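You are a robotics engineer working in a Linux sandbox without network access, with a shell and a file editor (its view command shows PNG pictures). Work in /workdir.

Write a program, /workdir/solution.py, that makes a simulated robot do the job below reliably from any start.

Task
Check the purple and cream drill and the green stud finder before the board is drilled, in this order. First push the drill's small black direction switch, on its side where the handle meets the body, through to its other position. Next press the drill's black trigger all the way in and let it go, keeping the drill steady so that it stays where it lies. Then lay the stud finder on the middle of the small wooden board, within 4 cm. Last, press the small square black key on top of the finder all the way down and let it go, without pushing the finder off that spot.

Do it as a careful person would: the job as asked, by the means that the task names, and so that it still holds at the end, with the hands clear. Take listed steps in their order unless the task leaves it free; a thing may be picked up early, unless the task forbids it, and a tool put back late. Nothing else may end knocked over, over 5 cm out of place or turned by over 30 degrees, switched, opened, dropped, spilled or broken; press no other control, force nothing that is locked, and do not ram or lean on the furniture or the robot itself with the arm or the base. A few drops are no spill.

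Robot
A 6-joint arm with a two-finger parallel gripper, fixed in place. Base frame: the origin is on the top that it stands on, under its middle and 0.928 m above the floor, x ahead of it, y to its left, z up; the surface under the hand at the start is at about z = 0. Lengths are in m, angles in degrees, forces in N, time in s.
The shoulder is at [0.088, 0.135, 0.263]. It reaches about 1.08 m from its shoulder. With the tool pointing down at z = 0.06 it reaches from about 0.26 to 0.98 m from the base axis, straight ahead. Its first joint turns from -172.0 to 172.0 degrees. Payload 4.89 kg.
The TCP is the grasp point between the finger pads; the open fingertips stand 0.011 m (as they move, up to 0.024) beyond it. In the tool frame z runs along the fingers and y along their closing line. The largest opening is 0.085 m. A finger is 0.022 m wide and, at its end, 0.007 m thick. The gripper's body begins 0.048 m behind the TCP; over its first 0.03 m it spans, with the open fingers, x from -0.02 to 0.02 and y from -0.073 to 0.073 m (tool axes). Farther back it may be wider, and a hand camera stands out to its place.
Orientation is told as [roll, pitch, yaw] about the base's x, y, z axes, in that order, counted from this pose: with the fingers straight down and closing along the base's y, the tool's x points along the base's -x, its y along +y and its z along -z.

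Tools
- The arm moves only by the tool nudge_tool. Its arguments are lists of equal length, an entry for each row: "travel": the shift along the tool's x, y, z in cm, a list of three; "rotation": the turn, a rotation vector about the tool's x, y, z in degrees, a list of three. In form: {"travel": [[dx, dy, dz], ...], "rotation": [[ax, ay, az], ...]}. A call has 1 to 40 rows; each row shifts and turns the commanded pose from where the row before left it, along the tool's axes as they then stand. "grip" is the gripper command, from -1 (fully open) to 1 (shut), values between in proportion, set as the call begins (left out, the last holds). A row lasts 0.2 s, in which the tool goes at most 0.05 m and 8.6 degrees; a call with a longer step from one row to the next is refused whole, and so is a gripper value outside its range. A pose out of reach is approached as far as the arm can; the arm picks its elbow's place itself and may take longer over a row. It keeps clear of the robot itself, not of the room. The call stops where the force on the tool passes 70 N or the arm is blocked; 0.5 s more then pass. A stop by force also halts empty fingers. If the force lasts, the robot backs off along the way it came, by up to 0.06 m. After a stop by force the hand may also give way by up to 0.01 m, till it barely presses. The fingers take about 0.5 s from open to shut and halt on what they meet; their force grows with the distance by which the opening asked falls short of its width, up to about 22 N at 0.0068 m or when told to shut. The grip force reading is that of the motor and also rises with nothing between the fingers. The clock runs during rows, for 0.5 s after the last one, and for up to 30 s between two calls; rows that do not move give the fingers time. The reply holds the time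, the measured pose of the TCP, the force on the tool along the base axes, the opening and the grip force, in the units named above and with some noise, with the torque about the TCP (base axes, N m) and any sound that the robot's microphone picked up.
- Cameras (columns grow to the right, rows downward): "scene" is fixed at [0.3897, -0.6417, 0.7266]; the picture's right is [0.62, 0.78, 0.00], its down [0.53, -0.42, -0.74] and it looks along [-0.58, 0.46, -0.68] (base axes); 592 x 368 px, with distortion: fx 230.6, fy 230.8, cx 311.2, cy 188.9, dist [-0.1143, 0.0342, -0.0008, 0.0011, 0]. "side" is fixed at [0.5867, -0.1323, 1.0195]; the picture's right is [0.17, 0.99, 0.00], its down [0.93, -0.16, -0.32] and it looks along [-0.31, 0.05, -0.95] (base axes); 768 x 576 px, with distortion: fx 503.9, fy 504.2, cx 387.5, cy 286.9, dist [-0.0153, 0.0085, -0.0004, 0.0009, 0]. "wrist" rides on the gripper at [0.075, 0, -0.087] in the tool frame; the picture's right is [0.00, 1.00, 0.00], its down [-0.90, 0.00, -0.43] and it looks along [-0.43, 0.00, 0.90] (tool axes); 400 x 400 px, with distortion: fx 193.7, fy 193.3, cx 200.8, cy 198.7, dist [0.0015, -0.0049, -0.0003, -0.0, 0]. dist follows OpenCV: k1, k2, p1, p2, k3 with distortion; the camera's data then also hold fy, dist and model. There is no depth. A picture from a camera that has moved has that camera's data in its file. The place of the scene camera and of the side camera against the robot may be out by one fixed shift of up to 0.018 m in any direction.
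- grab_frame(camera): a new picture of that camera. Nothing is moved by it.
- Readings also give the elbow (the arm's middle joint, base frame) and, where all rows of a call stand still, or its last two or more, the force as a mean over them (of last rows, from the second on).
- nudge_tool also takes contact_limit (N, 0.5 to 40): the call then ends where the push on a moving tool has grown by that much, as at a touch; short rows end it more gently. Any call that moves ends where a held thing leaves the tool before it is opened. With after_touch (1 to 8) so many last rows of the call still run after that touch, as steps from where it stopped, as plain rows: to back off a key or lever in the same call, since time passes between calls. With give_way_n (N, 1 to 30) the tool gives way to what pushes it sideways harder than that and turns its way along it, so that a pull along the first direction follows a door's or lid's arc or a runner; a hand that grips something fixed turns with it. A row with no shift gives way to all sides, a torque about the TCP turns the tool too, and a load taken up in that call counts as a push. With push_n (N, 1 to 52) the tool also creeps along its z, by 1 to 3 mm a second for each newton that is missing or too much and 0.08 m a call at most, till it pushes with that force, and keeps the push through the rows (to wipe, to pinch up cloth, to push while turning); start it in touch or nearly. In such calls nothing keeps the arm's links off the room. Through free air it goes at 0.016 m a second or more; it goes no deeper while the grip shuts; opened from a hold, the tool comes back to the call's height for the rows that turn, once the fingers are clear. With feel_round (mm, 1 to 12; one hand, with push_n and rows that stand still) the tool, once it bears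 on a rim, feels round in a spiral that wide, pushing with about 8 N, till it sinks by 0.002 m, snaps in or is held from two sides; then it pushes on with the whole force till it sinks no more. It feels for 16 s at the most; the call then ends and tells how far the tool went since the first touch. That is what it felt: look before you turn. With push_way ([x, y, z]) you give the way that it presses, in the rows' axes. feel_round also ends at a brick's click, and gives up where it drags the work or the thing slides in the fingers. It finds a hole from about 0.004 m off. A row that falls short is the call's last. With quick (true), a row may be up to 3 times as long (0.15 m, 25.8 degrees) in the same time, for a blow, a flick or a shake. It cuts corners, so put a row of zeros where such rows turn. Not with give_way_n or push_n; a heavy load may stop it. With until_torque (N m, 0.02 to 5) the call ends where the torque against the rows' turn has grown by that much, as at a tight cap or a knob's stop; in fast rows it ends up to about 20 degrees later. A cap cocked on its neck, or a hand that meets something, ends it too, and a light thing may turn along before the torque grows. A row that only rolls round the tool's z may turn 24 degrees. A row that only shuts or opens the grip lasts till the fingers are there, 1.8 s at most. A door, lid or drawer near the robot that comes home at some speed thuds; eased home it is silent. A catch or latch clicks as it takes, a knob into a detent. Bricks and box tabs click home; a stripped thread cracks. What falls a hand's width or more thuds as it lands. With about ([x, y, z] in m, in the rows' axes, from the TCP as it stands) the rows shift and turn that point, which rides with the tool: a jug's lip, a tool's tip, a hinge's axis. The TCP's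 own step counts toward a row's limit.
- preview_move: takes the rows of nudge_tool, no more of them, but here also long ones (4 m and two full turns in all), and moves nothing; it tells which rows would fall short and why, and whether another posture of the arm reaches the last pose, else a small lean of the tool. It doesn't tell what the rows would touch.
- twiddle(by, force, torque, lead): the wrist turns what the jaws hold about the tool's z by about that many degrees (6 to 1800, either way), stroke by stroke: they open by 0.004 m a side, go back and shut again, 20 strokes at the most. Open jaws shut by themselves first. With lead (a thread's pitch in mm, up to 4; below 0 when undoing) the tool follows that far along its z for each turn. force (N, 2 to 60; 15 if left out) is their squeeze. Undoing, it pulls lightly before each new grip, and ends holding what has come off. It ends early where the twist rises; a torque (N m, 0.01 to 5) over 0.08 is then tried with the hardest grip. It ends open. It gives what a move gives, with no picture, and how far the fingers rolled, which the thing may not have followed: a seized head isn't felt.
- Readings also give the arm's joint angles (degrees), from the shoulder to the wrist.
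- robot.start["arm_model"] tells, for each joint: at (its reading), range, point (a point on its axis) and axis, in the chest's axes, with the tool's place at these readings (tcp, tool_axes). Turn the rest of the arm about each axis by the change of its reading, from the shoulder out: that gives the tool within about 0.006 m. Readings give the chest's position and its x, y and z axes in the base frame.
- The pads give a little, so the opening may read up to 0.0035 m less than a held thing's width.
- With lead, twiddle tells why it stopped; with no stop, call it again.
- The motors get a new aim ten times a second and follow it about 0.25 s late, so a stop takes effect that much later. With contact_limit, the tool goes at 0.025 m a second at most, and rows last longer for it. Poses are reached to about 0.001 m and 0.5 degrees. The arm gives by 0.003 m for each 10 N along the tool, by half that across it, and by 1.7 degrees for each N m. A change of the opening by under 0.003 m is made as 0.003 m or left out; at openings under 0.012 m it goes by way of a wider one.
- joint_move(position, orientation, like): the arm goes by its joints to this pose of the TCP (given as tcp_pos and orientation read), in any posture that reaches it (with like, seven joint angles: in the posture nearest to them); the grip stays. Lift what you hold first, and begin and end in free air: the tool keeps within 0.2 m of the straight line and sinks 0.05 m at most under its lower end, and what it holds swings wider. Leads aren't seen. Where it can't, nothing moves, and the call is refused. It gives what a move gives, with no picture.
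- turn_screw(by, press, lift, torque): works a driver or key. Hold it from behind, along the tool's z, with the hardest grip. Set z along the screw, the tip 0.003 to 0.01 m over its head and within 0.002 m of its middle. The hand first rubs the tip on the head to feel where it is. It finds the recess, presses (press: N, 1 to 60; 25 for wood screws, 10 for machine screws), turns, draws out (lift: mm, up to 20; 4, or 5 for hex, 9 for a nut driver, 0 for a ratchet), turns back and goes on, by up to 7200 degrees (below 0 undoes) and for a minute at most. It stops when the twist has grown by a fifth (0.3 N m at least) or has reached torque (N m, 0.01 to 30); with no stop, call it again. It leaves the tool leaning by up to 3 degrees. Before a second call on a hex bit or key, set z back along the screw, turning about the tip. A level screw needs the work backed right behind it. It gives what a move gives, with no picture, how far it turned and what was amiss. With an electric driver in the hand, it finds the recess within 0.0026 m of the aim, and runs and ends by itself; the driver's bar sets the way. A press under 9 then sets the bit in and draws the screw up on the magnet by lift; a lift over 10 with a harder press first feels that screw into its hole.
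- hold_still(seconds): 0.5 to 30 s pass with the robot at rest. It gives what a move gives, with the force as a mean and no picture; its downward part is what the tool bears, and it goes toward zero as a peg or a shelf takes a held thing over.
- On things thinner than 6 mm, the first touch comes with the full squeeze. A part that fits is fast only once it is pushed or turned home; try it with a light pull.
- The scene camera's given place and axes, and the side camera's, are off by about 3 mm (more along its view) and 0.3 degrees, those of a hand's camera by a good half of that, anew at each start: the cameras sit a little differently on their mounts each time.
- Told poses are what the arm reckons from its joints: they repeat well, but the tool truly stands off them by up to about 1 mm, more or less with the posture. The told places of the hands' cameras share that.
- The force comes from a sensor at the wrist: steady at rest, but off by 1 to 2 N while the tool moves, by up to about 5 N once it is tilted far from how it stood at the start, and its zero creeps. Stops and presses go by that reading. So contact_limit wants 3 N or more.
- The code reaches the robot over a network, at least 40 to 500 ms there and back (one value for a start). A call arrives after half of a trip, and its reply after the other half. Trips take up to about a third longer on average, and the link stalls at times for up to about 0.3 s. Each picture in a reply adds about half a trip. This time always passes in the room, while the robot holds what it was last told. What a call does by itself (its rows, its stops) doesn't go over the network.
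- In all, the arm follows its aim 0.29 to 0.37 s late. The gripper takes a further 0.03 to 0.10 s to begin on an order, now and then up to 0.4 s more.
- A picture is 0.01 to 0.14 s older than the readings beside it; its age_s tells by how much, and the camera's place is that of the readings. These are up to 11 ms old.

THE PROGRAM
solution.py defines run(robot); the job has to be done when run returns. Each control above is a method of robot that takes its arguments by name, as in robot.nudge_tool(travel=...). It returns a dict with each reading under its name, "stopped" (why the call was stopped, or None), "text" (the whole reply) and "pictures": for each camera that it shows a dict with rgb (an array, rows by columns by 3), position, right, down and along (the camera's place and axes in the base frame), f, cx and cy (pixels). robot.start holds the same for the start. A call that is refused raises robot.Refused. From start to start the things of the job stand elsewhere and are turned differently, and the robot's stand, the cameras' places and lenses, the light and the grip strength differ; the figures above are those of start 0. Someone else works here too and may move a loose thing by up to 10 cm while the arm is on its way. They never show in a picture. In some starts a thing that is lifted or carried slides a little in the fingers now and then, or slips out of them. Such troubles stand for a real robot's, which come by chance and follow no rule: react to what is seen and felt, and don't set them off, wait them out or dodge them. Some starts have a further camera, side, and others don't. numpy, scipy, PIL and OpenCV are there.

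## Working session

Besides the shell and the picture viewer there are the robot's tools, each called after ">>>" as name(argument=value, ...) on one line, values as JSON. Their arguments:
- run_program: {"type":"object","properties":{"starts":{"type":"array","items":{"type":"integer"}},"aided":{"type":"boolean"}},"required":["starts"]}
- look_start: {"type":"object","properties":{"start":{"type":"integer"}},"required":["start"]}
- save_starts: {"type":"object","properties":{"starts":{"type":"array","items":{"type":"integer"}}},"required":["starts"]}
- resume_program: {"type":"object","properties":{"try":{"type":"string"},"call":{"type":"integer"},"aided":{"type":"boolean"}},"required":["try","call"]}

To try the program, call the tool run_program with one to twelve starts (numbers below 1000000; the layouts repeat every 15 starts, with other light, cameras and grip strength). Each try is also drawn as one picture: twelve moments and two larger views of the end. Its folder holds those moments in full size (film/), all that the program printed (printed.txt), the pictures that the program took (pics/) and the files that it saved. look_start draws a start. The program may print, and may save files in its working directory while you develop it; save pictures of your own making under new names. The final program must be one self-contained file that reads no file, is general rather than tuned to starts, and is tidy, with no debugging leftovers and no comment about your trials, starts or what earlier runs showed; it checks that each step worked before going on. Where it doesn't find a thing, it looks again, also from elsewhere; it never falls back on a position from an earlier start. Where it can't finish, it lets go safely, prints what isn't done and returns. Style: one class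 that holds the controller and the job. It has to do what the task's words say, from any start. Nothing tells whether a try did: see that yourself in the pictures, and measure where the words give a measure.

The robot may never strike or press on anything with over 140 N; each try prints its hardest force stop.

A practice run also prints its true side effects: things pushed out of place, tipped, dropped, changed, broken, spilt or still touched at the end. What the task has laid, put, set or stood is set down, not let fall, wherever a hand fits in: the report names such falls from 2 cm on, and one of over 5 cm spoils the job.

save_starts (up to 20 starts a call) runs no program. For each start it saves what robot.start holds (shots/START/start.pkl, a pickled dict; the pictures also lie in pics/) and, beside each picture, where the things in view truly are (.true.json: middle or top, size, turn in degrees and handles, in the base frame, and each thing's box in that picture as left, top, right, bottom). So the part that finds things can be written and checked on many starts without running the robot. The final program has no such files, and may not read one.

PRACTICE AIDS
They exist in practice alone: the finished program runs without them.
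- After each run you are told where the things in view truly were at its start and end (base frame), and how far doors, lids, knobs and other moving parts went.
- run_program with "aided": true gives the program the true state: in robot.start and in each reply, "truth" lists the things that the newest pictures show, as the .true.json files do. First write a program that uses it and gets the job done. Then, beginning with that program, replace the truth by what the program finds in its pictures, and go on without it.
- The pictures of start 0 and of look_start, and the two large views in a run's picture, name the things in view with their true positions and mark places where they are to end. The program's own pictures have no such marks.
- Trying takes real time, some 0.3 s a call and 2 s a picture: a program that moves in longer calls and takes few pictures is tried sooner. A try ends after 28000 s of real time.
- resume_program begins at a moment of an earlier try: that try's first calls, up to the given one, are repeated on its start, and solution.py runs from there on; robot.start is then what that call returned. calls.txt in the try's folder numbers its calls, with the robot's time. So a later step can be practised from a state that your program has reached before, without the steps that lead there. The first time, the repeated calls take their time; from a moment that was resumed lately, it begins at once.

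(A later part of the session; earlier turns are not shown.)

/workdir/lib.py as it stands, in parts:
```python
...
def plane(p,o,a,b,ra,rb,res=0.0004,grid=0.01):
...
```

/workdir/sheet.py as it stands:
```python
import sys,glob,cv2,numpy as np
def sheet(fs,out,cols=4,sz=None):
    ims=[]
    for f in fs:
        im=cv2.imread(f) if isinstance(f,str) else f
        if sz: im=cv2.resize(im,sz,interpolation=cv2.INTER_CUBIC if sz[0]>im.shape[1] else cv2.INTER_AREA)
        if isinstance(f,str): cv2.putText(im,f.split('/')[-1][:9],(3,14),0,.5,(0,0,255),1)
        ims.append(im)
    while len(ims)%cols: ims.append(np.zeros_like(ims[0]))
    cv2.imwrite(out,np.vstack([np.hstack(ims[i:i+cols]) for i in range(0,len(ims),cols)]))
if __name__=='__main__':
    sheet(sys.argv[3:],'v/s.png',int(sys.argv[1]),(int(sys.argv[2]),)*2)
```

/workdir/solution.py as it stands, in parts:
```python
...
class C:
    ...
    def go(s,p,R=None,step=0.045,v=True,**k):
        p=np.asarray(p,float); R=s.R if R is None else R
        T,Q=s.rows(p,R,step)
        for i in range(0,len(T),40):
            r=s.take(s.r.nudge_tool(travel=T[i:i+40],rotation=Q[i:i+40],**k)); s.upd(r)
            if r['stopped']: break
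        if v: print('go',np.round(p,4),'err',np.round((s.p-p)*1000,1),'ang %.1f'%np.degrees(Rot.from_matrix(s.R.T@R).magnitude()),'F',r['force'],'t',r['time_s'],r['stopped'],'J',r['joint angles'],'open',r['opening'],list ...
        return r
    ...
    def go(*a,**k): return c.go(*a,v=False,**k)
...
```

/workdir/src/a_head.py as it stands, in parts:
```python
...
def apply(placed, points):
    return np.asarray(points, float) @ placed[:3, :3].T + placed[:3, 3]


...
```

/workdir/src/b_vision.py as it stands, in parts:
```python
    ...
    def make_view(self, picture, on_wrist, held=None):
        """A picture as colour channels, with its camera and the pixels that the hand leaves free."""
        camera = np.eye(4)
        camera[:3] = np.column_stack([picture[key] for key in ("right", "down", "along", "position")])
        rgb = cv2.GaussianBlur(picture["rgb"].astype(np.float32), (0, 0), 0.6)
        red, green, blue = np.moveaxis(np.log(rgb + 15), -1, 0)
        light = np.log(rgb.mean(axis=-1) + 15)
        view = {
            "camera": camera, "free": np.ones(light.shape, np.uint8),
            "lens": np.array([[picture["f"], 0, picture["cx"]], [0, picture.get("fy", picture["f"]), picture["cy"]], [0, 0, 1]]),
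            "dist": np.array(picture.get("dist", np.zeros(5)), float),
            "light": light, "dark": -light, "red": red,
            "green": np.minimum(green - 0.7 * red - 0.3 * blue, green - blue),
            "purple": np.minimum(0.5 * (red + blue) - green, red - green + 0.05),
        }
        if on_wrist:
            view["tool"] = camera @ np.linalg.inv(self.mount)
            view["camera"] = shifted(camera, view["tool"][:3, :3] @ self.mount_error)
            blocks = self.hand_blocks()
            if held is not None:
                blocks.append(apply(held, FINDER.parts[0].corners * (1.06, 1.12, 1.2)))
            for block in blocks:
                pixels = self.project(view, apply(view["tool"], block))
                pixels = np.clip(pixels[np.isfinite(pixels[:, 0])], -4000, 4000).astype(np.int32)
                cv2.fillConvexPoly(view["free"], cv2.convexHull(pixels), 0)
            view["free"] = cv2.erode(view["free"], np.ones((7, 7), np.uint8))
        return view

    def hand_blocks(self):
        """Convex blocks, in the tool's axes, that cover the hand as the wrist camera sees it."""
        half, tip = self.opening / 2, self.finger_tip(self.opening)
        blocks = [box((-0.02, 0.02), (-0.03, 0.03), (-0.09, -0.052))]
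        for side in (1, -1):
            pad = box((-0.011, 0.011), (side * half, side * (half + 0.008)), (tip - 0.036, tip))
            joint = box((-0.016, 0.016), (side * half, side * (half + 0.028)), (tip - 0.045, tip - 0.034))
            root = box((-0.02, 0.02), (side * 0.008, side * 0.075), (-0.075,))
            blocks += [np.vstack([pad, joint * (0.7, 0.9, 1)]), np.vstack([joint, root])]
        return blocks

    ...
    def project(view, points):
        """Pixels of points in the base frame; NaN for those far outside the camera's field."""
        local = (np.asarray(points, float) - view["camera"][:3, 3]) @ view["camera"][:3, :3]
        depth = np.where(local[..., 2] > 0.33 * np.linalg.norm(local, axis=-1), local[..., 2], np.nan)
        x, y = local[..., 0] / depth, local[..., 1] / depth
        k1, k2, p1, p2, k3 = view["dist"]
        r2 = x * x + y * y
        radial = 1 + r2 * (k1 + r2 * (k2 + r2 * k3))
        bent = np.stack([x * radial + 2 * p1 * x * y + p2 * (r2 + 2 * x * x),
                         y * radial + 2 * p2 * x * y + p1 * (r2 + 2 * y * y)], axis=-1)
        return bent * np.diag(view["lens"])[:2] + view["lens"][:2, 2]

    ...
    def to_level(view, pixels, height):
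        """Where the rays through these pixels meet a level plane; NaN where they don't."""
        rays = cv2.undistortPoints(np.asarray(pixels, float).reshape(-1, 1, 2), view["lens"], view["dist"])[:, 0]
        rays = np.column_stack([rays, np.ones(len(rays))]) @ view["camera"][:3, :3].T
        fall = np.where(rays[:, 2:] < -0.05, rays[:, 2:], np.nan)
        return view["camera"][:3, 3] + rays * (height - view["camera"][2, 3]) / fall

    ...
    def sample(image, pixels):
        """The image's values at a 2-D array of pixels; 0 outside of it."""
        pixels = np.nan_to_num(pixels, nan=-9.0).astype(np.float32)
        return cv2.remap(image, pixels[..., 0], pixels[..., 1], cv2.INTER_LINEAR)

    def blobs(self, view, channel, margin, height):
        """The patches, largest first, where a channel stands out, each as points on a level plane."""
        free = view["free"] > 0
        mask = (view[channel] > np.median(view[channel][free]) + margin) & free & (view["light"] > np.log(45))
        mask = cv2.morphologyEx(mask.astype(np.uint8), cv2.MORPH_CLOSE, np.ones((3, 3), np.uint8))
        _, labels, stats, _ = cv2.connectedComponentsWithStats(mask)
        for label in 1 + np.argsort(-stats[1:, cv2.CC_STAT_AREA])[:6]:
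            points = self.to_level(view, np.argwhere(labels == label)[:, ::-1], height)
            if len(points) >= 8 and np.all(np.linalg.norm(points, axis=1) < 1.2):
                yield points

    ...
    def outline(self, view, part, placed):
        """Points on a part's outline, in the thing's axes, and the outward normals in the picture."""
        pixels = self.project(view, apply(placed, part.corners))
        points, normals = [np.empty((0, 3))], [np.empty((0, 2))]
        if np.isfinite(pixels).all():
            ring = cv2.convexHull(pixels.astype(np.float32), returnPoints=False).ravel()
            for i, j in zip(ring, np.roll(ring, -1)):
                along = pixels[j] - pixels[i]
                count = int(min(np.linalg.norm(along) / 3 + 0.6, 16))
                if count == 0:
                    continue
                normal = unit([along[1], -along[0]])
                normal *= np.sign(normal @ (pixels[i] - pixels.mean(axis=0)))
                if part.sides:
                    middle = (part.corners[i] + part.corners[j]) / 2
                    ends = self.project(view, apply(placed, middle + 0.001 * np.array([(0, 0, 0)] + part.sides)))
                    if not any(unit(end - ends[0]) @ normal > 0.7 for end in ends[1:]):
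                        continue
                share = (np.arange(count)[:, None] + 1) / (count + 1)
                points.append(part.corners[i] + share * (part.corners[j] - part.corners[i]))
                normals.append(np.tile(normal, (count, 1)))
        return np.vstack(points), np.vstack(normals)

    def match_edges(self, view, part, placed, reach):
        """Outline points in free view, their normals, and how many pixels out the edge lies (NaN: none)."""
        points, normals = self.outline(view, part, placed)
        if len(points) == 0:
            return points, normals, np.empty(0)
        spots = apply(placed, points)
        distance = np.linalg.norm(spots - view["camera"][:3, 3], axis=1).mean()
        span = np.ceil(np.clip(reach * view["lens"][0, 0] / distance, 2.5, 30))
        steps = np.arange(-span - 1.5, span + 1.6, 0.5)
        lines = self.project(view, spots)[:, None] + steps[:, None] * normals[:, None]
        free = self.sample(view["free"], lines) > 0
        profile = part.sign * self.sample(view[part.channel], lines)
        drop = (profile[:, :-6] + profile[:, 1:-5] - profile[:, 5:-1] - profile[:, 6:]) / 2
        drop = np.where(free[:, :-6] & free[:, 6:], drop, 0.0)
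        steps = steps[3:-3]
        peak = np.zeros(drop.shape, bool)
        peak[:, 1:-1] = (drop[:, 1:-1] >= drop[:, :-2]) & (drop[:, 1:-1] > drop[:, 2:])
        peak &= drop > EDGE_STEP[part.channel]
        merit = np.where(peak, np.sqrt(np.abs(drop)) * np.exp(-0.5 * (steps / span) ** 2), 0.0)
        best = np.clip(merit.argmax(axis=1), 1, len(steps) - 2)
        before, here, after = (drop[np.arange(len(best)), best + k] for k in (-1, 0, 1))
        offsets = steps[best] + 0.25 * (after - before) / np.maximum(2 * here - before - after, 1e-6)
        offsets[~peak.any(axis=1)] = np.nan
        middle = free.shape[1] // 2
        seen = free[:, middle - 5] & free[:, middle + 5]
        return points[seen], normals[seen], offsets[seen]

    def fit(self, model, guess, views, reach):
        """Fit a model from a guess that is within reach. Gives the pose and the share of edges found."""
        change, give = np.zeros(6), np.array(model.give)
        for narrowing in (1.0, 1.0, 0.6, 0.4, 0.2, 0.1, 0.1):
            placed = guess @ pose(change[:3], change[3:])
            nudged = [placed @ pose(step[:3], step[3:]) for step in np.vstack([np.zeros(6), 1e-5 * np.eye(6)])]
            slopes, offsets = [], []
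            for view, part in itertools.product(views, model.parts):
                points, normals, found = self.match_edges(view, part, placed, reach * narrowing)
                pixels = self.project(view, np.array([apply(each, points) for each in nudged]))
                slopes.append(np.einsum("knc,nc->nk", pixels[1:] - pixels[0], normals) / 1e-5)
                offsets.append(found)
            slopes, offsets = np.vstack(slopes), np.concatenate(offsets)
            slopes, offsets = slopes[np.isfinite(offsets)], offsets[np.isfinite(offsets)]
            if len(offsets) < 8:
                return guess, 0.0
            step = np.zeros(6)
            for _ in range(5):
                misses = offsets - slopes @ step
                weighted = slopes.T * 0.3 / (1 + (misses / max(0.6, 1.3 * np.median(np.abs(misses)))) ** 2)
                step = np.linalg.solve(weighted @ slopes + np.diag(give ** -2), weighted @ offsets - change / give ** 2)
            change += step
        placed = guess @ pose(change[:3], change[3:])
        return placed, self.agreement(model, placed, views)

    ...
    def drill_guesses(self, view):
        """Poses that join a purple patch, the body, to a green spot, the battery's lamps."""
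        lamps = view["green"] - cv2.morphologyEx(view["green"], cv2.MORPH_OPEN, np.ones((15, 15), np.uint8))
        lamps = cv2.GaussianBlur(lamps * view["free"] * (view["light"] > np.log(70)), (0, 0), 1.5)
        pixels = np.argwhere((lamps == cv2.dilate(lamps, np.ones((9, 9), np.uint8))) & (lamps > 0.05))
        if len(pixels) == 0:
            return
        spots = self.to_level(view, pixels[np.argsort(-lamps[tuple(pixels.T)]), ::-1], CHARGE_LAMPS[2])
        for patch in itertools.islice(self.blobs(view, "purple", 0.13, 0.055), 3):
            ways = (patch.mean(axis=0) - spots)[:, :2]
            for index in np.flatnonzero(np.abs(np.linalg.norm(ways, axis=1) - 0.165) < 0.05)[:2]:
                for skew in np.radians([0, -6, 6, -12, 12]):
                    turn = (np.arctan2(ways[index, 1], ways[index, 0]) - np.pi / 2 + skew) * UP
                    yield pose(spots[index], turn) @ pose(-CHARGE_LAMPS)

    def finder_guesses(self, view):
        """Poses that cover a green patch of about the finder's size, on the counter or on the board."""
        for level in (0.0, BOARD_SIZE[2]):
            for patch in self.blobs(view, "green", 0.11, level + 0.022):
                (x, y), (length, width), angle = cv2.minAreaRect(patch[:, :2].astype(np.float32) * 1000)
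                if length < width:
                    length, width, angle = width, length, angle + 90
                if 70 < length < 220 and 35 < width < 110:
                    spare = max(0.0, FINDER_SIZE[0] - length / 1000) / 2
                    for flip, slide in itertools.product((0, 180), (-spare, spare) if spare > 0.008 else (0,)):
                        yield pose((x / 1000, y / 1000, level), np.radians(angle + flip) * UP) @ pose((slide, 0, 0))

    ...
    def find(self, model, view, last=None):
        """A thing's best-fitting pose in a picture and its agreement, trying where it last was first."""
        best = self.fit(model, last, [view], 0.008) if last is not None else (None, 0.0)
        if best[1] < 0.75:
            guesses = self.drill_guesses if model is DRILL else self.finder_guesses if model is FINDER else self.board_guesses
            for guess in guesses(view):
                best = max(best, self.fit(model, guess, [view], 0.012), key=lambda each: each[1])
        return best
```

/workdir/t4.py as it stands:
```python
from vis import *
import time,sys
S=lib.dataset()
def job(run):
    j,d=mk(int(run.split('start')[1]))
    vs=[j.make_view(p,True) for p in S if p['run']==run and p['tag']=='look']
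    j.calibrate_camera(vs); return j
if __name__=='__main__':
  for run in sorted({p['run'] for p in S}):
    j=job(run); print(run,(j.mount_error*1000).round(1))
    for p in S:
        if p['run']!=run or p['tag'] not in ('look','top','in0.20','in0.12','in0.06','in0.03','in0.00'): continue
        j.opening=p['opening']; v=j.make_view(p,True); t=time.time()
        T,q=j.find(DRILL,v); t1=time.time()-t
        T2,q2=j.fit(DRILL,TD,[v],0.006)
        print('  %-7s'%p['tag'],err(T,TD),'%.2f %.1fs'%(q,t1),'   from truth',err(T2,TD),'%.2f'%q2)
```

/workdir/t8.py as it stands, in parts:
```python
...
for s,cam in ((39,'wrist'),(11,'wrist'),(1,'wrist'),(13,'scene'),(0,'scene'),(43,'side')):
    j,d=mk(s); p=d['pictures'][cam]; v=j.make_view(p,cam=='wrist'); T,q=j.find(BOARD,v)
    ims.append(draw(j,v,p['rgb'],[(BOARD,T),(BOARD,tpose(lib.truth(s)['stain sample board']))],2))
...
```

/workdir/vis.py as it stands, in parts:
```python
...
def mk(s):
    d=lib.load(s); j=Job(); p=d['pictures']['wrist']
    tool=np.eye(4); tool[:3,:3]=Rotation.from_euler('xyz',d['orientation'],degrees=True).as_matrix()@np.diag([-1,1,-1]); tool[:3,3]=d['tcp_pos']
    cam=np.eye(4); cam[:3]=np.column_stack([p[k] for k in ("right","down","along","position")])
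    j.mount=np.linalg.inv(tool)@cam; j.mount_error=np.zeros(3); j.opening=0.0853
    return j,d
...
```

```bash
cd /workdir && cat > t10.py <<'E'
from t4 import *
from sheet import sheet
B=np.array([[(-0.037,-0.015,0),(0.037,0.07,0.125)],[(-0.026,-0.015,0.125),(0.026,0.045,0.2)],[(-0.004,-0.008,0.2),(0.004,0.012,0.263)],[(-0.02,-0.11,0),(0.02,0,0.11)],[(-0.04,-0.187,0),(0.04,-0.093,0.114)]])
ims=[]
def add(j,v,p,k):
    T,q=j.find(DRILL,v); im=cv2.resize(p['rgb'][:,:,::-1],None,fx=k,fy=k,interpolation=cv2.INTER_CUBIC)
    for b in B:
        u=j.project(v,apply(T,box(*b.T)))
        cv2.polylines(im,[cv2.convexHull(((u+.5)*k-.5).astype(np.int32))],True,(0,255,255),1)
    c=j.project(v,apply(T,[0,-0.05,0.13]))*k; ims.append(cv2.getRectSubPix(im,(560,560),(float(c[0]),float(c[1]))))
for s in (2,3):
    j,d=mk(s); p=d['pictures']['scene']; add(j,j.make_view(p,False),p,4)
j,d=mk(2); p=d['pictures']['wrist']; add(j,j.make_view(p,True),p,3)
sheet(ims,'v/s.png',3)
E
python3 t10.py; cat runs/005_start1/calls.txt | head -30; cat runs/005_start1/printed.txt
```

```text
1 2.5 s nudge_tool
2 3.0 s grab_frame
3 4.9 s nudge_tool
4 5.3 s grab_frame
5 7.2 s nudge_tool
6 7.6 s grab_frame
7 11.8 s nudge_tool
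8 12.2 s grab_frame
9 14.2 s nudge_tool
10 14.7 s grab_frame
11 16.3 s nudge_tool
12 16.8 s grab_frame
13 18.4 s nudge_tool
14 18.7 s grab_frame
15 20.1 s nudge_tool
16 20.5 s grab_frame
17 21.8 s nudge_tool
18 22.2 s grab_frame
19 24.4 s nudge_tool
20 25.9 s nudge_tool
21 27.6 s nudge_tool
22 29.2 s nudge_tool
23 30.8 s nudge_tool
24 32.4 s nudge_tool
25 34.3 s nudge_tool
26 34.7 s grab_frame
27 36.2 s nudge_tool
28 36.7 s grab_frame
29 38.5 s nudge_tool
30 39.7 s nudge_tool
pad 0.039261843594150934 0.0699 [0.1, 1.2, 0.3]
  0.0291 [ 0.4 -0.7 -0.3] []  0.0276 [ 2.3 -1.4 -0.1] []  0.0265 [ 2.7 -1.2  0.1] []  0.0243 [ 1.8 -1.1 -0.1] []  0.0233 [ 1.  -0.7  0.1] [('heard', 'click')]
  0.1300 [ 0.5 -0.4  0.8] []  0.1282 [-0.2  0.2  2.4] []  0.1264 [-0.7  0.2  3.4] []  0.1247 [-1.7 -0.9  4.6] [('heard', 'click')]  0.1234 [-1.  -1.2  5.4] []  0.1222 [-1.6 -1.9  6.2] []  0.1219 [ 0.  -1.8 11.9] []
```

View /workdir/v/s.png

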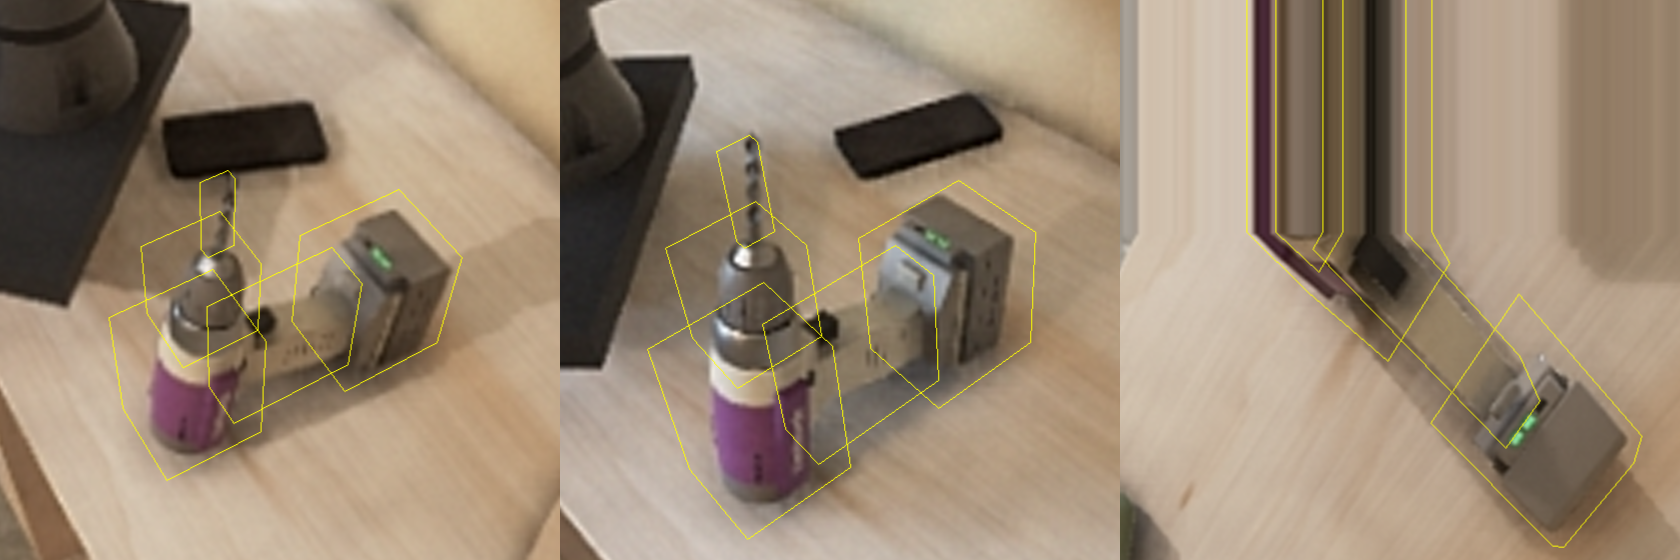

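```bash
cd /workdir && cat > src/a_head.py <<'E'
"""Check a cordless drill and a stud finder with one arm and its cameras.

Poses are 4 x 4 matrices in the base frame, lengths are in metres. Things are
found by their colour or outline, and placed exactly by fitting the edges of a
simple model of each to the wrist camera's pictures. A step that fails raises
RuntimeError; the hand then withdraws and the step begins afresh.
"""
import itertools
from collections import namedtuple

import cv2
import numpy as np
from scipy.spatial import ConvexHull
from scipy.spatial.transform import Rotation

UP = np.array([0.0, 0.0, 1.0])


def unit(vector):
    return np.asarray(vector, float) / np.linalg.norm(vector, axis=-1, keepdims=True)


def heading(angle):
    return np.stack([np.cos(angle), np.sin(angle), np.zeros_like(angle)], axis=-1)


def pose(origin, turn=(0.0, 0.0, 0.0)):
    """The pose with this origin, turned by a rotation vector."""
    result = np.eye(4)
    result[:3, :3] = Rotation.from_rotvec(turn).as_matrix()
    result[:3, 3] = origin
    return result


def hand_pose(origin, yaw, lean):
    """The tool pointing down with its x axis at this yaw, leaning by some degrees to its camera's side."""
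    return pose(origin, yaw * UP) @ pose((0, 0, 0), (0, np.radians(lean), 0)) @ np.diag([1.0, -1.0, -1.0, 1.0])


def apply(placed, points):
    return np.asarray(points, float) @ placed[:3, :3].T + placed[:3, 3]


def shifted(placed, offset):
    result = placed.copy()
    result[:3, 3] += offset
    return result


def at_height(placed, height):
    return shifted(placed, (height - placed[2, 3]) * UP)


def yaw_of(placed):
    return np.arctan2(placed[1, 0], placed[0, 0])


def levelled(placed, height):
    """The upright pose at this height with the same place and yaw."""
    return pose((placed[0, 3], placed[1, 3], height), yaw_of(placed) * UP)


def angle_between(one, other):
    """The angle in degrees between poses, or between stacks of them."""
    trace = np.sum(one[..., :3, :3] * other[..., :3, :3], axis=(-2, -1))
    return np.degrees(np.arccos(np.clip((trace - 1) / 2, -1, 1)))


def distance_between(one, other):
    return np.linalg.norm(one[..., :3, 3] - other[..., :3, 3], axis=-1)


def alike(one, other, distance, angle):
    return (distance_between(one, other) <= distance) & (angle_between(one, other) <= angle)


def box(xs, ys, zs):
    return np.array(list(itertools.product(xs, ys, zs)), float)


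def prism(xs, profile):
    return np.array([(x, y, z) for x in xs for y, z in profile])


# A convex part that is higher than its surroundings in one channel of a picture. With
# sides, only the stretches of its outline that face one of these directions count.
Part = namedtuple("Part", "corners channel sides", defaults=[None])
# A thing's parts, how freely a fit may shift and turn it along its own axes, the share
# of its edges that must show, and the corners of the space that it takes up.
Model = namedtuple("Model", "name parts give enough extent")
EDGE_STEP = {"light": 0.035, "dark": 0.2, "green": 0.035, "purple": 0.06}

# The drill rests on its back, bit up. Its origin is on the counter under the switch,
# x runs along the switch and y from the battery to the body.
DRILL_BLOCKS = np.array([
    [(-0.037, -0.015, 0.0), (0.037, 0.07, 0.125)],  # body
    [(-0.026, -0.015, 0.125), (0.026, 0.045, 0.2)],  # chuck
    [(-0.004, -0.008, 0.2), (0.004, 0.012, 0.263)],  # bit
    [(-0.02, -0.11, 0.0), (0.02, 0.0, 0.11)],  # handle
    [(-0.04, -0.187, 0.0), (0.04, -0.093, 0.114)],  # battery
])
TRIGGER_PROFILE = [(-0.0143, 0.108), (-0.0366, 0.1048), (-0.035, 0.089), (-0.0123, 0.096)]
SIDE_PLATE_PROFILE = [(0.018, 0.098), (0.033, 0.1), (0.046, 0.021), (0.033, 0.018)]
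CHARGE_LAMPS = box((-0.0158, 0.0041), (-0.1347, -0.1302), (0.108,))
DRILL = Model(
    "drill",
    [Part(prism((-0.007, 0.007), TRIGGER_PROFILE), "dark"), Part(CHARGE_LAMPS, "green")]
    + [Part(prism((side * 0.028, side * 0.0356), SIDE_PLATE_PROFILE), "purple", [(side, 0, 0)]) for side in (1, -1)],
    (0.03, 0.03, 0.0007, 0.002, 0.002, 0.2), 0.55, box((-0.04, 0.04), (-0.187, 0.07), (0.0,)))
SWITCH_END = box(np.linspace(0.023, 0.027, 4), (-0.004, 0.0), (0.084, 0.088))
SWITCH_OUT, SWITCH_IN = 0.029, 0.021
TRIGGER_WAY = unit([0.0, 0.16, -0.987])
# Fingertip poses in the drill's axes: astride its neck, and over the trigger. The hand
# leans to the battery so that it passes between the bit and the battery.
ASTRIDE_NECK = hand_pose((0.0, -0.0062, 0.0788), -np.pi / 2, 28)
OVER_TRIGGER = hand_pose((0.0, -0.029, 0.114), -np.pi / 2, 28)

# The finder's origin is in the middle of its underside; x points to the display.
FINDER_LENGTH, FINDER_WIDTH = 0.15, 0.057
FINDER_RIM = [(-0.0742, 0.0154), (-0.0709, 0.022), (-0.064, 0.0257), (0.0643, 0.0319), (0.0718, 0.0286),
              (0.0752, 0.0214)]
FINDER = Model(
    "stud finder",
    [Part(np.array([(x, side * y, z) for x, y in FINDER_RIM for side in (1, -1) for z in (0.0045, 0.024)]), "green"),
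     Part(box((0.0256, 0.0676), (-0.0215, 0.0215), (0.028,)), "dark"),
     Part(box((-0.0073, 0.0138), (-0.0085, 0.0085), (0.028, 0.0302)), "dark")],
    (0.03, 0.03, 0.004, 0.04, 0.04, 0.3), 0.7, box((-0.075, 0.075), (-0.032, 0.032), (0.0, 0.028)))
KEY_TOP = np.array([0.003, 0.0, 0.032])

# The board's origin is in the middle of its underside; x runs along its length.
BOARD_HALF, BOARD_TOP = np.array([0.09, 0.06]), 0.018
BOARD_FACE = box((-0.09, 0.09), (-0.06, 0.06), (BOARD_TOP,))
BOARD = Model("board", [Part(BOARD_FACE, "light")], (0.03, 0.03, 0.0005, 0.002, 0.002, 0.3), 0.75, BOARD_FACE)

# The open fingers and the palm as the wrist camera sees them, in the tool's axes.
HAND = Model(
    "hand",
    [Part(box((-0.0101, 0.0087), (side * 0.0426, side * 0.048), (-0.022, 0.0116)), "dark", [(0, -side, 0), (0, 0, 1)])
     for side in (1, -1)]
    + [Part(box((0.0115,), (side * 0.009, side * 0.014), (-0.052, -0.049)), "dark", [(0, 0, 1)]) for side in (1, -1)],
    (0.003, 0.003, 0.003, 0.0003, 0.0003, 0.0003), 0.4, None)
# Balls (x, y, z, radius) that cover the fingers, the body, the cable box and the camera.
HAND_BALLS = np.array(
    [(0.0, side * y, z, radius) for side in (1, -1)
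     for y, z, radius in ((0.036, 0.003, 0.012), (0.046, -0.03, 0.016), (0.052, -0.062, 0.021))]
    + [(0.0, 0.0, z, 0.044) for z in (-0.09, -0.14, -0.19, -0.24)]
    + [(-0.035, 0.0, -0.118, 0.026), (0.082, 0.0, -0.105, 0.028)])
WRIST_RADIUS = 0.042
FINGER_HALF_WIDTH = 0.011
FULL_OPENING, WORK_OPENING = 0.085, 0.07

TRAVEL_HEIGHT = 0.34  # of the TCP: clear of the drill's bit
CARRY_HEIGHT = BOARD_TOP + 0.017  # of the finder's underside: low, in case it slips
SPOT_TOLERANCE = 0.032
LEANS = (0, -12, 12, -24, 24)
MOST_SETBACKS = 14


class DrillCheck:
    """The arm's controller and the job."""

    def __init__(self, robot):
        self.robot = robot
        self.take_readings(robot.start)
        pictures = robot.start["pictures"]
        self.fixed_cameras = [name for name in pictures if name != "wrist"]
        self.mount = self.told_mount = np.linalg.inv(self.tool) @ self.camera_of(pictures["wrist"])
        self.finger_views = []

        arm = robot.start["arm_model"]
        points, axes = np.array(arm["point"]), np.array(arm["axis"])
        self.pivot = (points[0] + robot.start["chest position"]) * (1, 1, 0)
        self.arm_offset = (points[5] - points[0]) @ axes[1]
        self.hub_length = (np.array(arm["tcp"]) - points[5]) @ axes[6]
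        self.wrist_lengths = abs((points[6] - points[5]) @ axes[5]), np.linalg.norm(points[5] - points[4])

        self.start_pose = self.tool
        self.places = {}  # the latest pose of each thing, by name
        self.sightings = []  # (name, pose, camera) of all that the pictures have shown
        self.bumps = []  # tool poses at which the hand met something
        self.held = None  # the finder's pose in the tool's axes while it is held
        self.at_drill = False
        self.switch_began = None  # the side on which the switch first stood out
        self.done = set()
E
cat > src/b_motion.py <<'E'

    # ------------------------------------------------------------------ moving

    def take_readings(self, reply):
        self.tool = np.eye(4)
        self.tool[:3, :3] = Rotation.from_euler("xyz", reply["orientation"], degrees=True).as_matrix() * (-1, 1, -1)
        self.tool[:3, 3] = reply["tcp_pos"]
        self.force = np.array(reply["force"], float)
        self.opening = reply["opening"]
        self.clicked = "click" in str(reply.get("heard"))

    @staticmethod
    def finger_tip(opening):
        """How far the fingertips stand beyond the TCP at this opening."""
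        return 0.0533 * np.sqrt(1 - (opening / 0.114 - 0.086) ** 2) - 0.0291

    def tips_at(self, tips, opening, back=0.0):
        """The tool pose that has the fingertips at this pose, or some way back from it."""
        return tips @ pose((0, 0, -self.finger_tip(opening) - back))

    def nudge(self, poses, **options):
        """One call through these poses. Gives why it was stopped, if it was."""
        steps = [np.linalg.inv(one) @ other for one, other in zip([self.tool, *poses], poses)]
        reply = self.robot.nudge_tool(
            travel=[(100 * step[:3, 3]).tolist() for step in steps],
            rotation=[np.degrees(Rotation.from_matrix(step[:3, :3]).as_rotvec()).tolist() for step in steps],
            **options)
        self.take_readings(reply)
        return reply["stopped"]

    def grip(self, opening):
        self.nudge([self.tool], grip=1 - 2 * opening / FULL_OPENING)

    def inch(self, offset):
        """Shift the tool slowly, in touch or not, and stand still for a steady force reading."""
        rows = int(np.linalg.norm(offset) / 0.004) + 1
        self.nudge([shifted(self.tool, offset * min(row / rows, 1)) for row in range(1, rows + 3)])

    def follow(self, poses, limit=None):
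        """Run through these poses; with a limit, slowly and only up to a touch of that force."""
        options = {"contact_limit": limit} if limit else {}
        for first in range(0, len(poses), 40):
            force = self.force
            stopped = self.nudge(poses[first:first + 40], **options)
            if stopped:
                if np.linalg.norm(self.force - force) > 3:
                    self.bumps.append(self.tool)
                    self.inch(0.01 * unit(self.force - force))
                raise RuntimeError(f"the move was stopped: {stopped}")
        if not alike(self.tool, poses[-1], 0.012, 5):
            raise RuntimeError("the arm fell short of its goal")

    def move(self, goal, step=0.035, limit=None):
        self.follow(self.between(self.tool, goal, step), limit)

    def feel_along(self, route):
        """Follow a route, feeling the way wherever the hand is outside the space known to be free."""
        outside = self.overhang(route).max(axis=1) > 0.0
        for wary, stretch in itertools.groupby(zip(outside, route), key=lambda each: each[0]):
            self.follow(np.array([each for _, each in stretch]), 8 if wary else None)

    def rise(self):
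        """Come up to travel height; from the drill, first back out along the fingers."""
        if self.at_drill and self.tool[2, 3] < 0.19:
            self.move(self.tool @ pose((0, 0, (0.2 - self.tool[2, 3]) / self.tool[2, 2])))
        self.at_drill = False
        if self.tool[2, 3] < TRAVEL_HEIGHT - 0.01:
            self.move(at_height(self.tool, TRAVEL_HEIGHT))

    def travel(self, goal):
        """Go above all the things to a pose that is above them too."""
        self.rise()
        self.feel_along(self.route(goal, 0.035))

    def press(self, way, depth, firm):
        """Press a control in short steps till it stands firm, and let it go. Tells whether it clicked and did."""
        self.inch(np.zeros(3))
        rest, push, gone, clicked, at_stop = self.force, 0.0, 0.0, False, False
        while gone < depth and not at_stop:
            self.inch(0.0015 * way)
            before, push = push, (rest - self.force) @ way
            gone += 0.0015
            clicked = clicked or self.clicked
            at_stop = push > firm and (push > before + 2 or push > 2 * firm)
        self.inch(-(gone + 0.006) * way)
        return clicked and at_stop

    # ------------------------------------------------------------------ planning

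    def wrist(self, tools):
        """For a stack of tool poses: the wrist's hub, the ways of its two links, and the last joint's angle."""
        x_axes, z_axes = tools[:, :3, 0], tools[:, :3, 2]
        hubs = tools[:, :3, 3] - self.hub_length * z_axes
        x, y, _ = (hubs - self.pivot).T
        right = heading(np.arctan2(y, x) - np.arcsin(np.minimum(self.arm_offset / np.hypot(x, y), 1)) - np.pi / 2)
        back = unit(np.cross(z_axes, right))
        roll = np.arctan2(np.sum(np.cross(back, x_axes) * z_axes, axis=1), np.sum(back * x_axes, axis=1))
        return hubs, back, right, roll

    def between(self, start, goal, step):
        """Poses along the straight line to a goal; the last joint turns within its range."""
        rolls = self.wrist(np.array([start, goal]))[3]
        count = int(distance_between(start, goal) / step) + 1
        while True:
            share = np.linspace(0, 1, count + 1)
            tools = start + share[:, None, None] * (goal - start)
            z_axes = tools[:, :3, 2] = unit(tools[:, :3, 2])
            back, roll = self.wrist(tools)[1], np.interp(share, (0, 1), rolls)[:, None]
            tools[:, :3, 0] = back * np.cos(roll) + np.cross(z_axes, back) * np.sin(roll)
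            tools[:, :3, 1] = np.cross(z_axes, tools[:, :3, 0])
            excess = angle_between(tools[1:], tools[:-1]).max() / min(7.5, 3 + 130 * step)
            if excess <= 1:
                return tools[1:]
            count = int(count * excess) + 1

    def hand_balls(self, tools):
        """The middles and radii of the balls that cover the hand and its load, for a stack of tool poses."""
        balls = HAND_BALLS
        if self.held is not None:
            load = apply(self.held, box((-0.045, 0.0, 0.045), (0.0,), (0.014,)))
            balls = np.vstack([balls, np.column_stack([load, [0.033] * 3])])
        return np.einsum("nij,kj->nki", tools[:, :3, :3], balls[:, :3]) + tools[:, None, :3, 3], balls[:, 3]

    def overhang(self, tools):
        """How far each ball of the hand is outside the space known to be free of walls and furniture.

        That is the space over the convex hull of the arm's foot, the hand at the start and the things.
        """
        ground = [self.pivot + 0.15 * heading(np.arange(8) * np.pi / 4), apply(self.start_pose, HAND_BALLS[:, :3])]
        ground += [apply(self.places[model.name], model.extent)
                   for model in (DRILL, FINDER, BOARD) if model.name in self.places]
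        rim = ConvexHull(np.vstack(ground)[:, :2]).equations
        middles, radii = self.hand_balls(tools)
        return np.maximum((middles[..., :2] @ rim[:, :2].T + rim[:, 2]).max(axis=-1) + radii, 0.0)

    def drill_clearance(self, tools):
        """The least gap between the drill and the hand, its load or the arm's wrist."""
        hubs, back, right, _ = self.wrist(tools)
        corner = hubs + self.wrist_lengths[0] * back
        links = [hubs + length * back for length in np.linspace(0, self.wrist_lengths[0] + 0.01, 5)]
        links += [corner + length * right for length in np.linspace(0, self.wrist_lengths[1] + 0.02, 7)]
        middles, radii = self.hand_balls(tools)
        middles = np.concatenate([middles, np.stack(links, axis=1)], axis=1)
        local = apply(np.linalg.inv(self.places[DRILL.name]), middles)[:, :, None]
        gaps = np.linalg.norm(local - np.clip(local, DRILL_BLOCKS[:, 0], DRILL_BLOCKS[:, 1]), axis=-1).min(axis=-1)
        return (gaps - np.append(radii, [WRIST_RADIUS] * len(links))).min(axis=1)

    def hazard(self, tools):
        """A cost for each tool pose: near the drill, in unknown space, at a joint's end, or where it bumped."""
        over = self.overhang(tools) / 0.03
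        cost = np.sum(over + over ** 2, axis=1) + 500.0 * (np.abs(self.wrist(tools)[3]) > np.radians(165))
        if DRILL.name in self.places:
            gap = self.drill_clearance(tools)
            cost += (np.maximum(0.035 - gap, 0) / 0.007) ** 2 + 2e4 * np.maximum(0.012 - gap, 0)
        for bump in self.bumps:
            cost += 15.0 * alike(tools, bump, 0.04, 18)
        return cost

    def route(self, goal, step):
        """The least hazardous of the straight way to a goal and the ways by a point beside its middle."""
        direct = self.between(self.tool, goal, step)
        routes = [direct]
        middle = (self.tool[:3, 3] + goal[:3, 3]) / 2
        asides = [reach * heading(turn) for reach in (0.04, 0.08, 0.13) for turn in np.arange(8) * np.pi / 4]
        for aside, turned in itertools.product(asides, (self.tool, direct[len(direct) // 2], goal)):
            via = shifted(turned, middle + aside - turned[:3, 3])
            if np.hypot(via[0, 3], via[1, 3]) > 0.33:
                routes.append(np.vstack([self.between(self.tool, via, step), self.between(via, goal, step)]))
        return min(routes, key=lambda each: np.sum(self.hazard(each) + 2.0))

    def best_placing(self, held, tool):
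        """The cost and the finder's pose of the best way to lay it on the board, held so and coming from there."""
        asides = [np.zeros(3)] + [reach * heading(turn) for reach in (0.01, 0.019) for turn in np.arange(8) * np.pi / 4]
        board = at_height(self.places[BOARD.name], BOARD_TOP)
        turned = [board @ pose((0, 0, 0), np.radians(yaw) * UP) for yaw in range(0, 360, 15)]
        finders = np.array([shifted(each, aside) for each in turned for aside in asides])
        tools = finders @ np.linalg.inv(held)
        roll = self.wrist(tools)[3] - self.wrist(tool[None])[3]
        costs = self.hazard(tools) + 0.5 * np.abs(roll) + (distance_between(finders, board) / 0.011) ** 2
        return costs.min(), finders[costs.argmin()]

    def best_grasp(self):
        """The tool's pose in the finder's axes that is best both for taking it and for laying it down."""
        finder, options = self.places[FINDER.name], []
        outer = WORK_OPENING / 2 + 0.008
        fingertips = box((-0.011, 0.011), (-outer, outer), (self.finger_tip(WORK_OPENING),))
        for yaw, lean, slide, height in itertools.product(
                (0, np.pi), LEANS, (0, -0.012, 0.012, -0.024, 0.024), (0.005, BOARD_TOP)):
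            edge = FINGER_HALF_WIDTH * abs(np.sin(np.radians(lean)))
            grasp = self.tips_at(hand_pose((slide, 0, height + edge), yaw, lean), FINDER_WIDTH)
            tips = apply(finder @ grasp, fingertips)
            on_board = np.any((self.beside_board(tips) < 0.003) & (tips[:, 2] < BOARD_TOP + 0.001))
            cost = abs(lean) / 10 + (slide / 0.012) ** 2 + 30 * (height > 0.01) + 60 * on_board
            options.append((cost + self.hazard((finder @ grasp)[None])[0], grasp))
        best = (np.inf, None)
        for cost, grasp in sorted(options, key=lambda each: each[0]):
            if cost < best[0]:
                total = cost + self.best_placing(np.linalg.inv(grasp), finder @ grasp)[0]
                best = min(best, (total, grasp), key=lambda each: each[0])
        return best[1]

    def best_key_touch(self):
        """The tool's pose in the finder's axes at which the shut fingertips, or their lower edge, touch the key."""
        touches, costs = [], []
        for yaw, lean in itertools.product(np.radians(range(0, 360, 15)), LEANS):
            tips = hand_pose(KEY_TOP, yaw, lean) @ pose((-0.009 * np.sign(lean), 0, 0))
            touches.append(self.tips_at(tips, 0.0))
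            costs.append(abs(lean) / 3)
        tools = self.places[FINDER.name] @ np.array(touches)
        roll = self.wrist(tools)[3] - self.wrist(self.tool[None])[3]
        return touches[np.argmin(self.hazard(tools) + 2 * np.abs(roll) + costs)]

    def beside_board(self, points):
        """How far points are outside the board's outline, seen from above; below 0 within it."""
        local = apply(np.linalg.inv(self.places[BOARD.name]), points)
        return (np.abs(local[..., :2]) - BOARD_HALF).max(axis=-1)
E
cat > src/c_vision.py <<'E'

    # ------------------------------------------------------------------ pictures

    @staticmethod
    def camera_of(picture):
        camera = np.eye(4)
        camera[:3] = np.column_stack([picture[key] for key in ("right", "down", "along", "position")])
        return camera

    def look(self, name="wrist"):
        return self.make_view(name, self.robot.grab_frame(camera=name)["pictures"][name])

    def make_view(self, name, picture):
        """A picture as colour channels, with its camera and the pixels that the hand leaves free."""
        rgb = cv2.GaussianBlur(picture["rgb"].astype(np.float32), (0, 0), 0.6)
        red, green, blue = np.moveaxis(np.log(rgb + 15), -1, 0)
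        light = np.log(rgb.mean(axis=-1) + 15)
        lens = [[picture["f"], 0, picture["cx"]], [0, picture.get("fy", picture["f"]), picture["cy"]], [0, 0, 1]]
        view = {
            "camera": self.camera_of(picture), "free": np.ones(light.shape, np.uint8),
            "lens": np.array(lens, float), "dist": np.array(picture.get("dist", np.zeros(5)), float),
            "light": light, "dark": -light, "red": red,
            "green": np.minimum(green - 0.7 * red - 0.3 * blue, green - blue),
            "purple": np.minimum(0.5 * (red + blue) - green, red - green + 0.05),
        }
        if name != "wrist":
            return view
        if self.opening > FULL_OPENING - 0.001 and len(self.finger_views) < 4:
            self.calibrate_camera(view)
        view["camera"] = self.tool @ self.mount
        return self.without(view, [apply(self.tool, block) for block in self.hand_blocks()])

    def calibrate_camera(self, view):
        """Learn how the wrist camera really sits from where it shows the open fingers."""
        self.finger_views.append(dict(view, camera=self.told_mount))
        placed, share = self.fit(HAND, np.eye(4), self.finger_views, 0.005)
        if share > HAND.enough:
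            self.mount = shifted(self.told_mount, -placed[:3, 3])

    def hand_blocks(self):
        """Convex blocks, in the tool's axes, that cover the hand as the wrist camera sees it."""
        half, tip = self.opening / 2, self.finger_tip(self.opening)
        blocks = [box((-0.02, 0.02), (-0.03, 0.03), (-0.09, -0.052))]
        for side in (1, -1):
            pad = box((-0.011, 0.011), (side * half, side * (half + 0.008)), (tip - 0.036, tip))
            joint = box((-0.016, 0.016), (side * half, side * (half + 0.028)), (tip - 0.045, tip - 0.034))
            root = box((-0.02, 0.02), (side * 0.008, side * 0.075), (-0.075,))
            blocks += [np.vstack([pad, joint * (0.7, 0.9, 1)]), np.vstack([joint, root])]
        return blocks

    def without(self, view, blocks):
        """The view with what these convex blocks hide left out."""
        hidden = np.zeros_like(view["free"])
        for block in blocks:
            pixels = self.project(view, block)
            pixels = np.clip(pixels[np.isfinite(pixels[:, 0])], -4000, 4000).astype(np.int32)
            if len(pixels) > 2:
                cv2.fillConvexPoly(hidden, cv2.convexHull(pixels), 1)
        return dict(view, free=view["free"] & (1 - cv2.dilate(hidden, np.ones((7, 7), np.uint8))))

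    @staticmethod
    def project(view, points):
        """Pixels of points in the base frame; NaN for those far outside the camera's field."""
        local = (np.asarray(points, float) - view["camera"][:3, 3]) @ view["camera"][:3, :3]
        depth = np.where(local[..., 2] > 0.33 * np.linalg.norm(local, axis=-1), local[..., 2], np.nan)
        x, y = local[..., 0] / depth, local[..., 1] / depth
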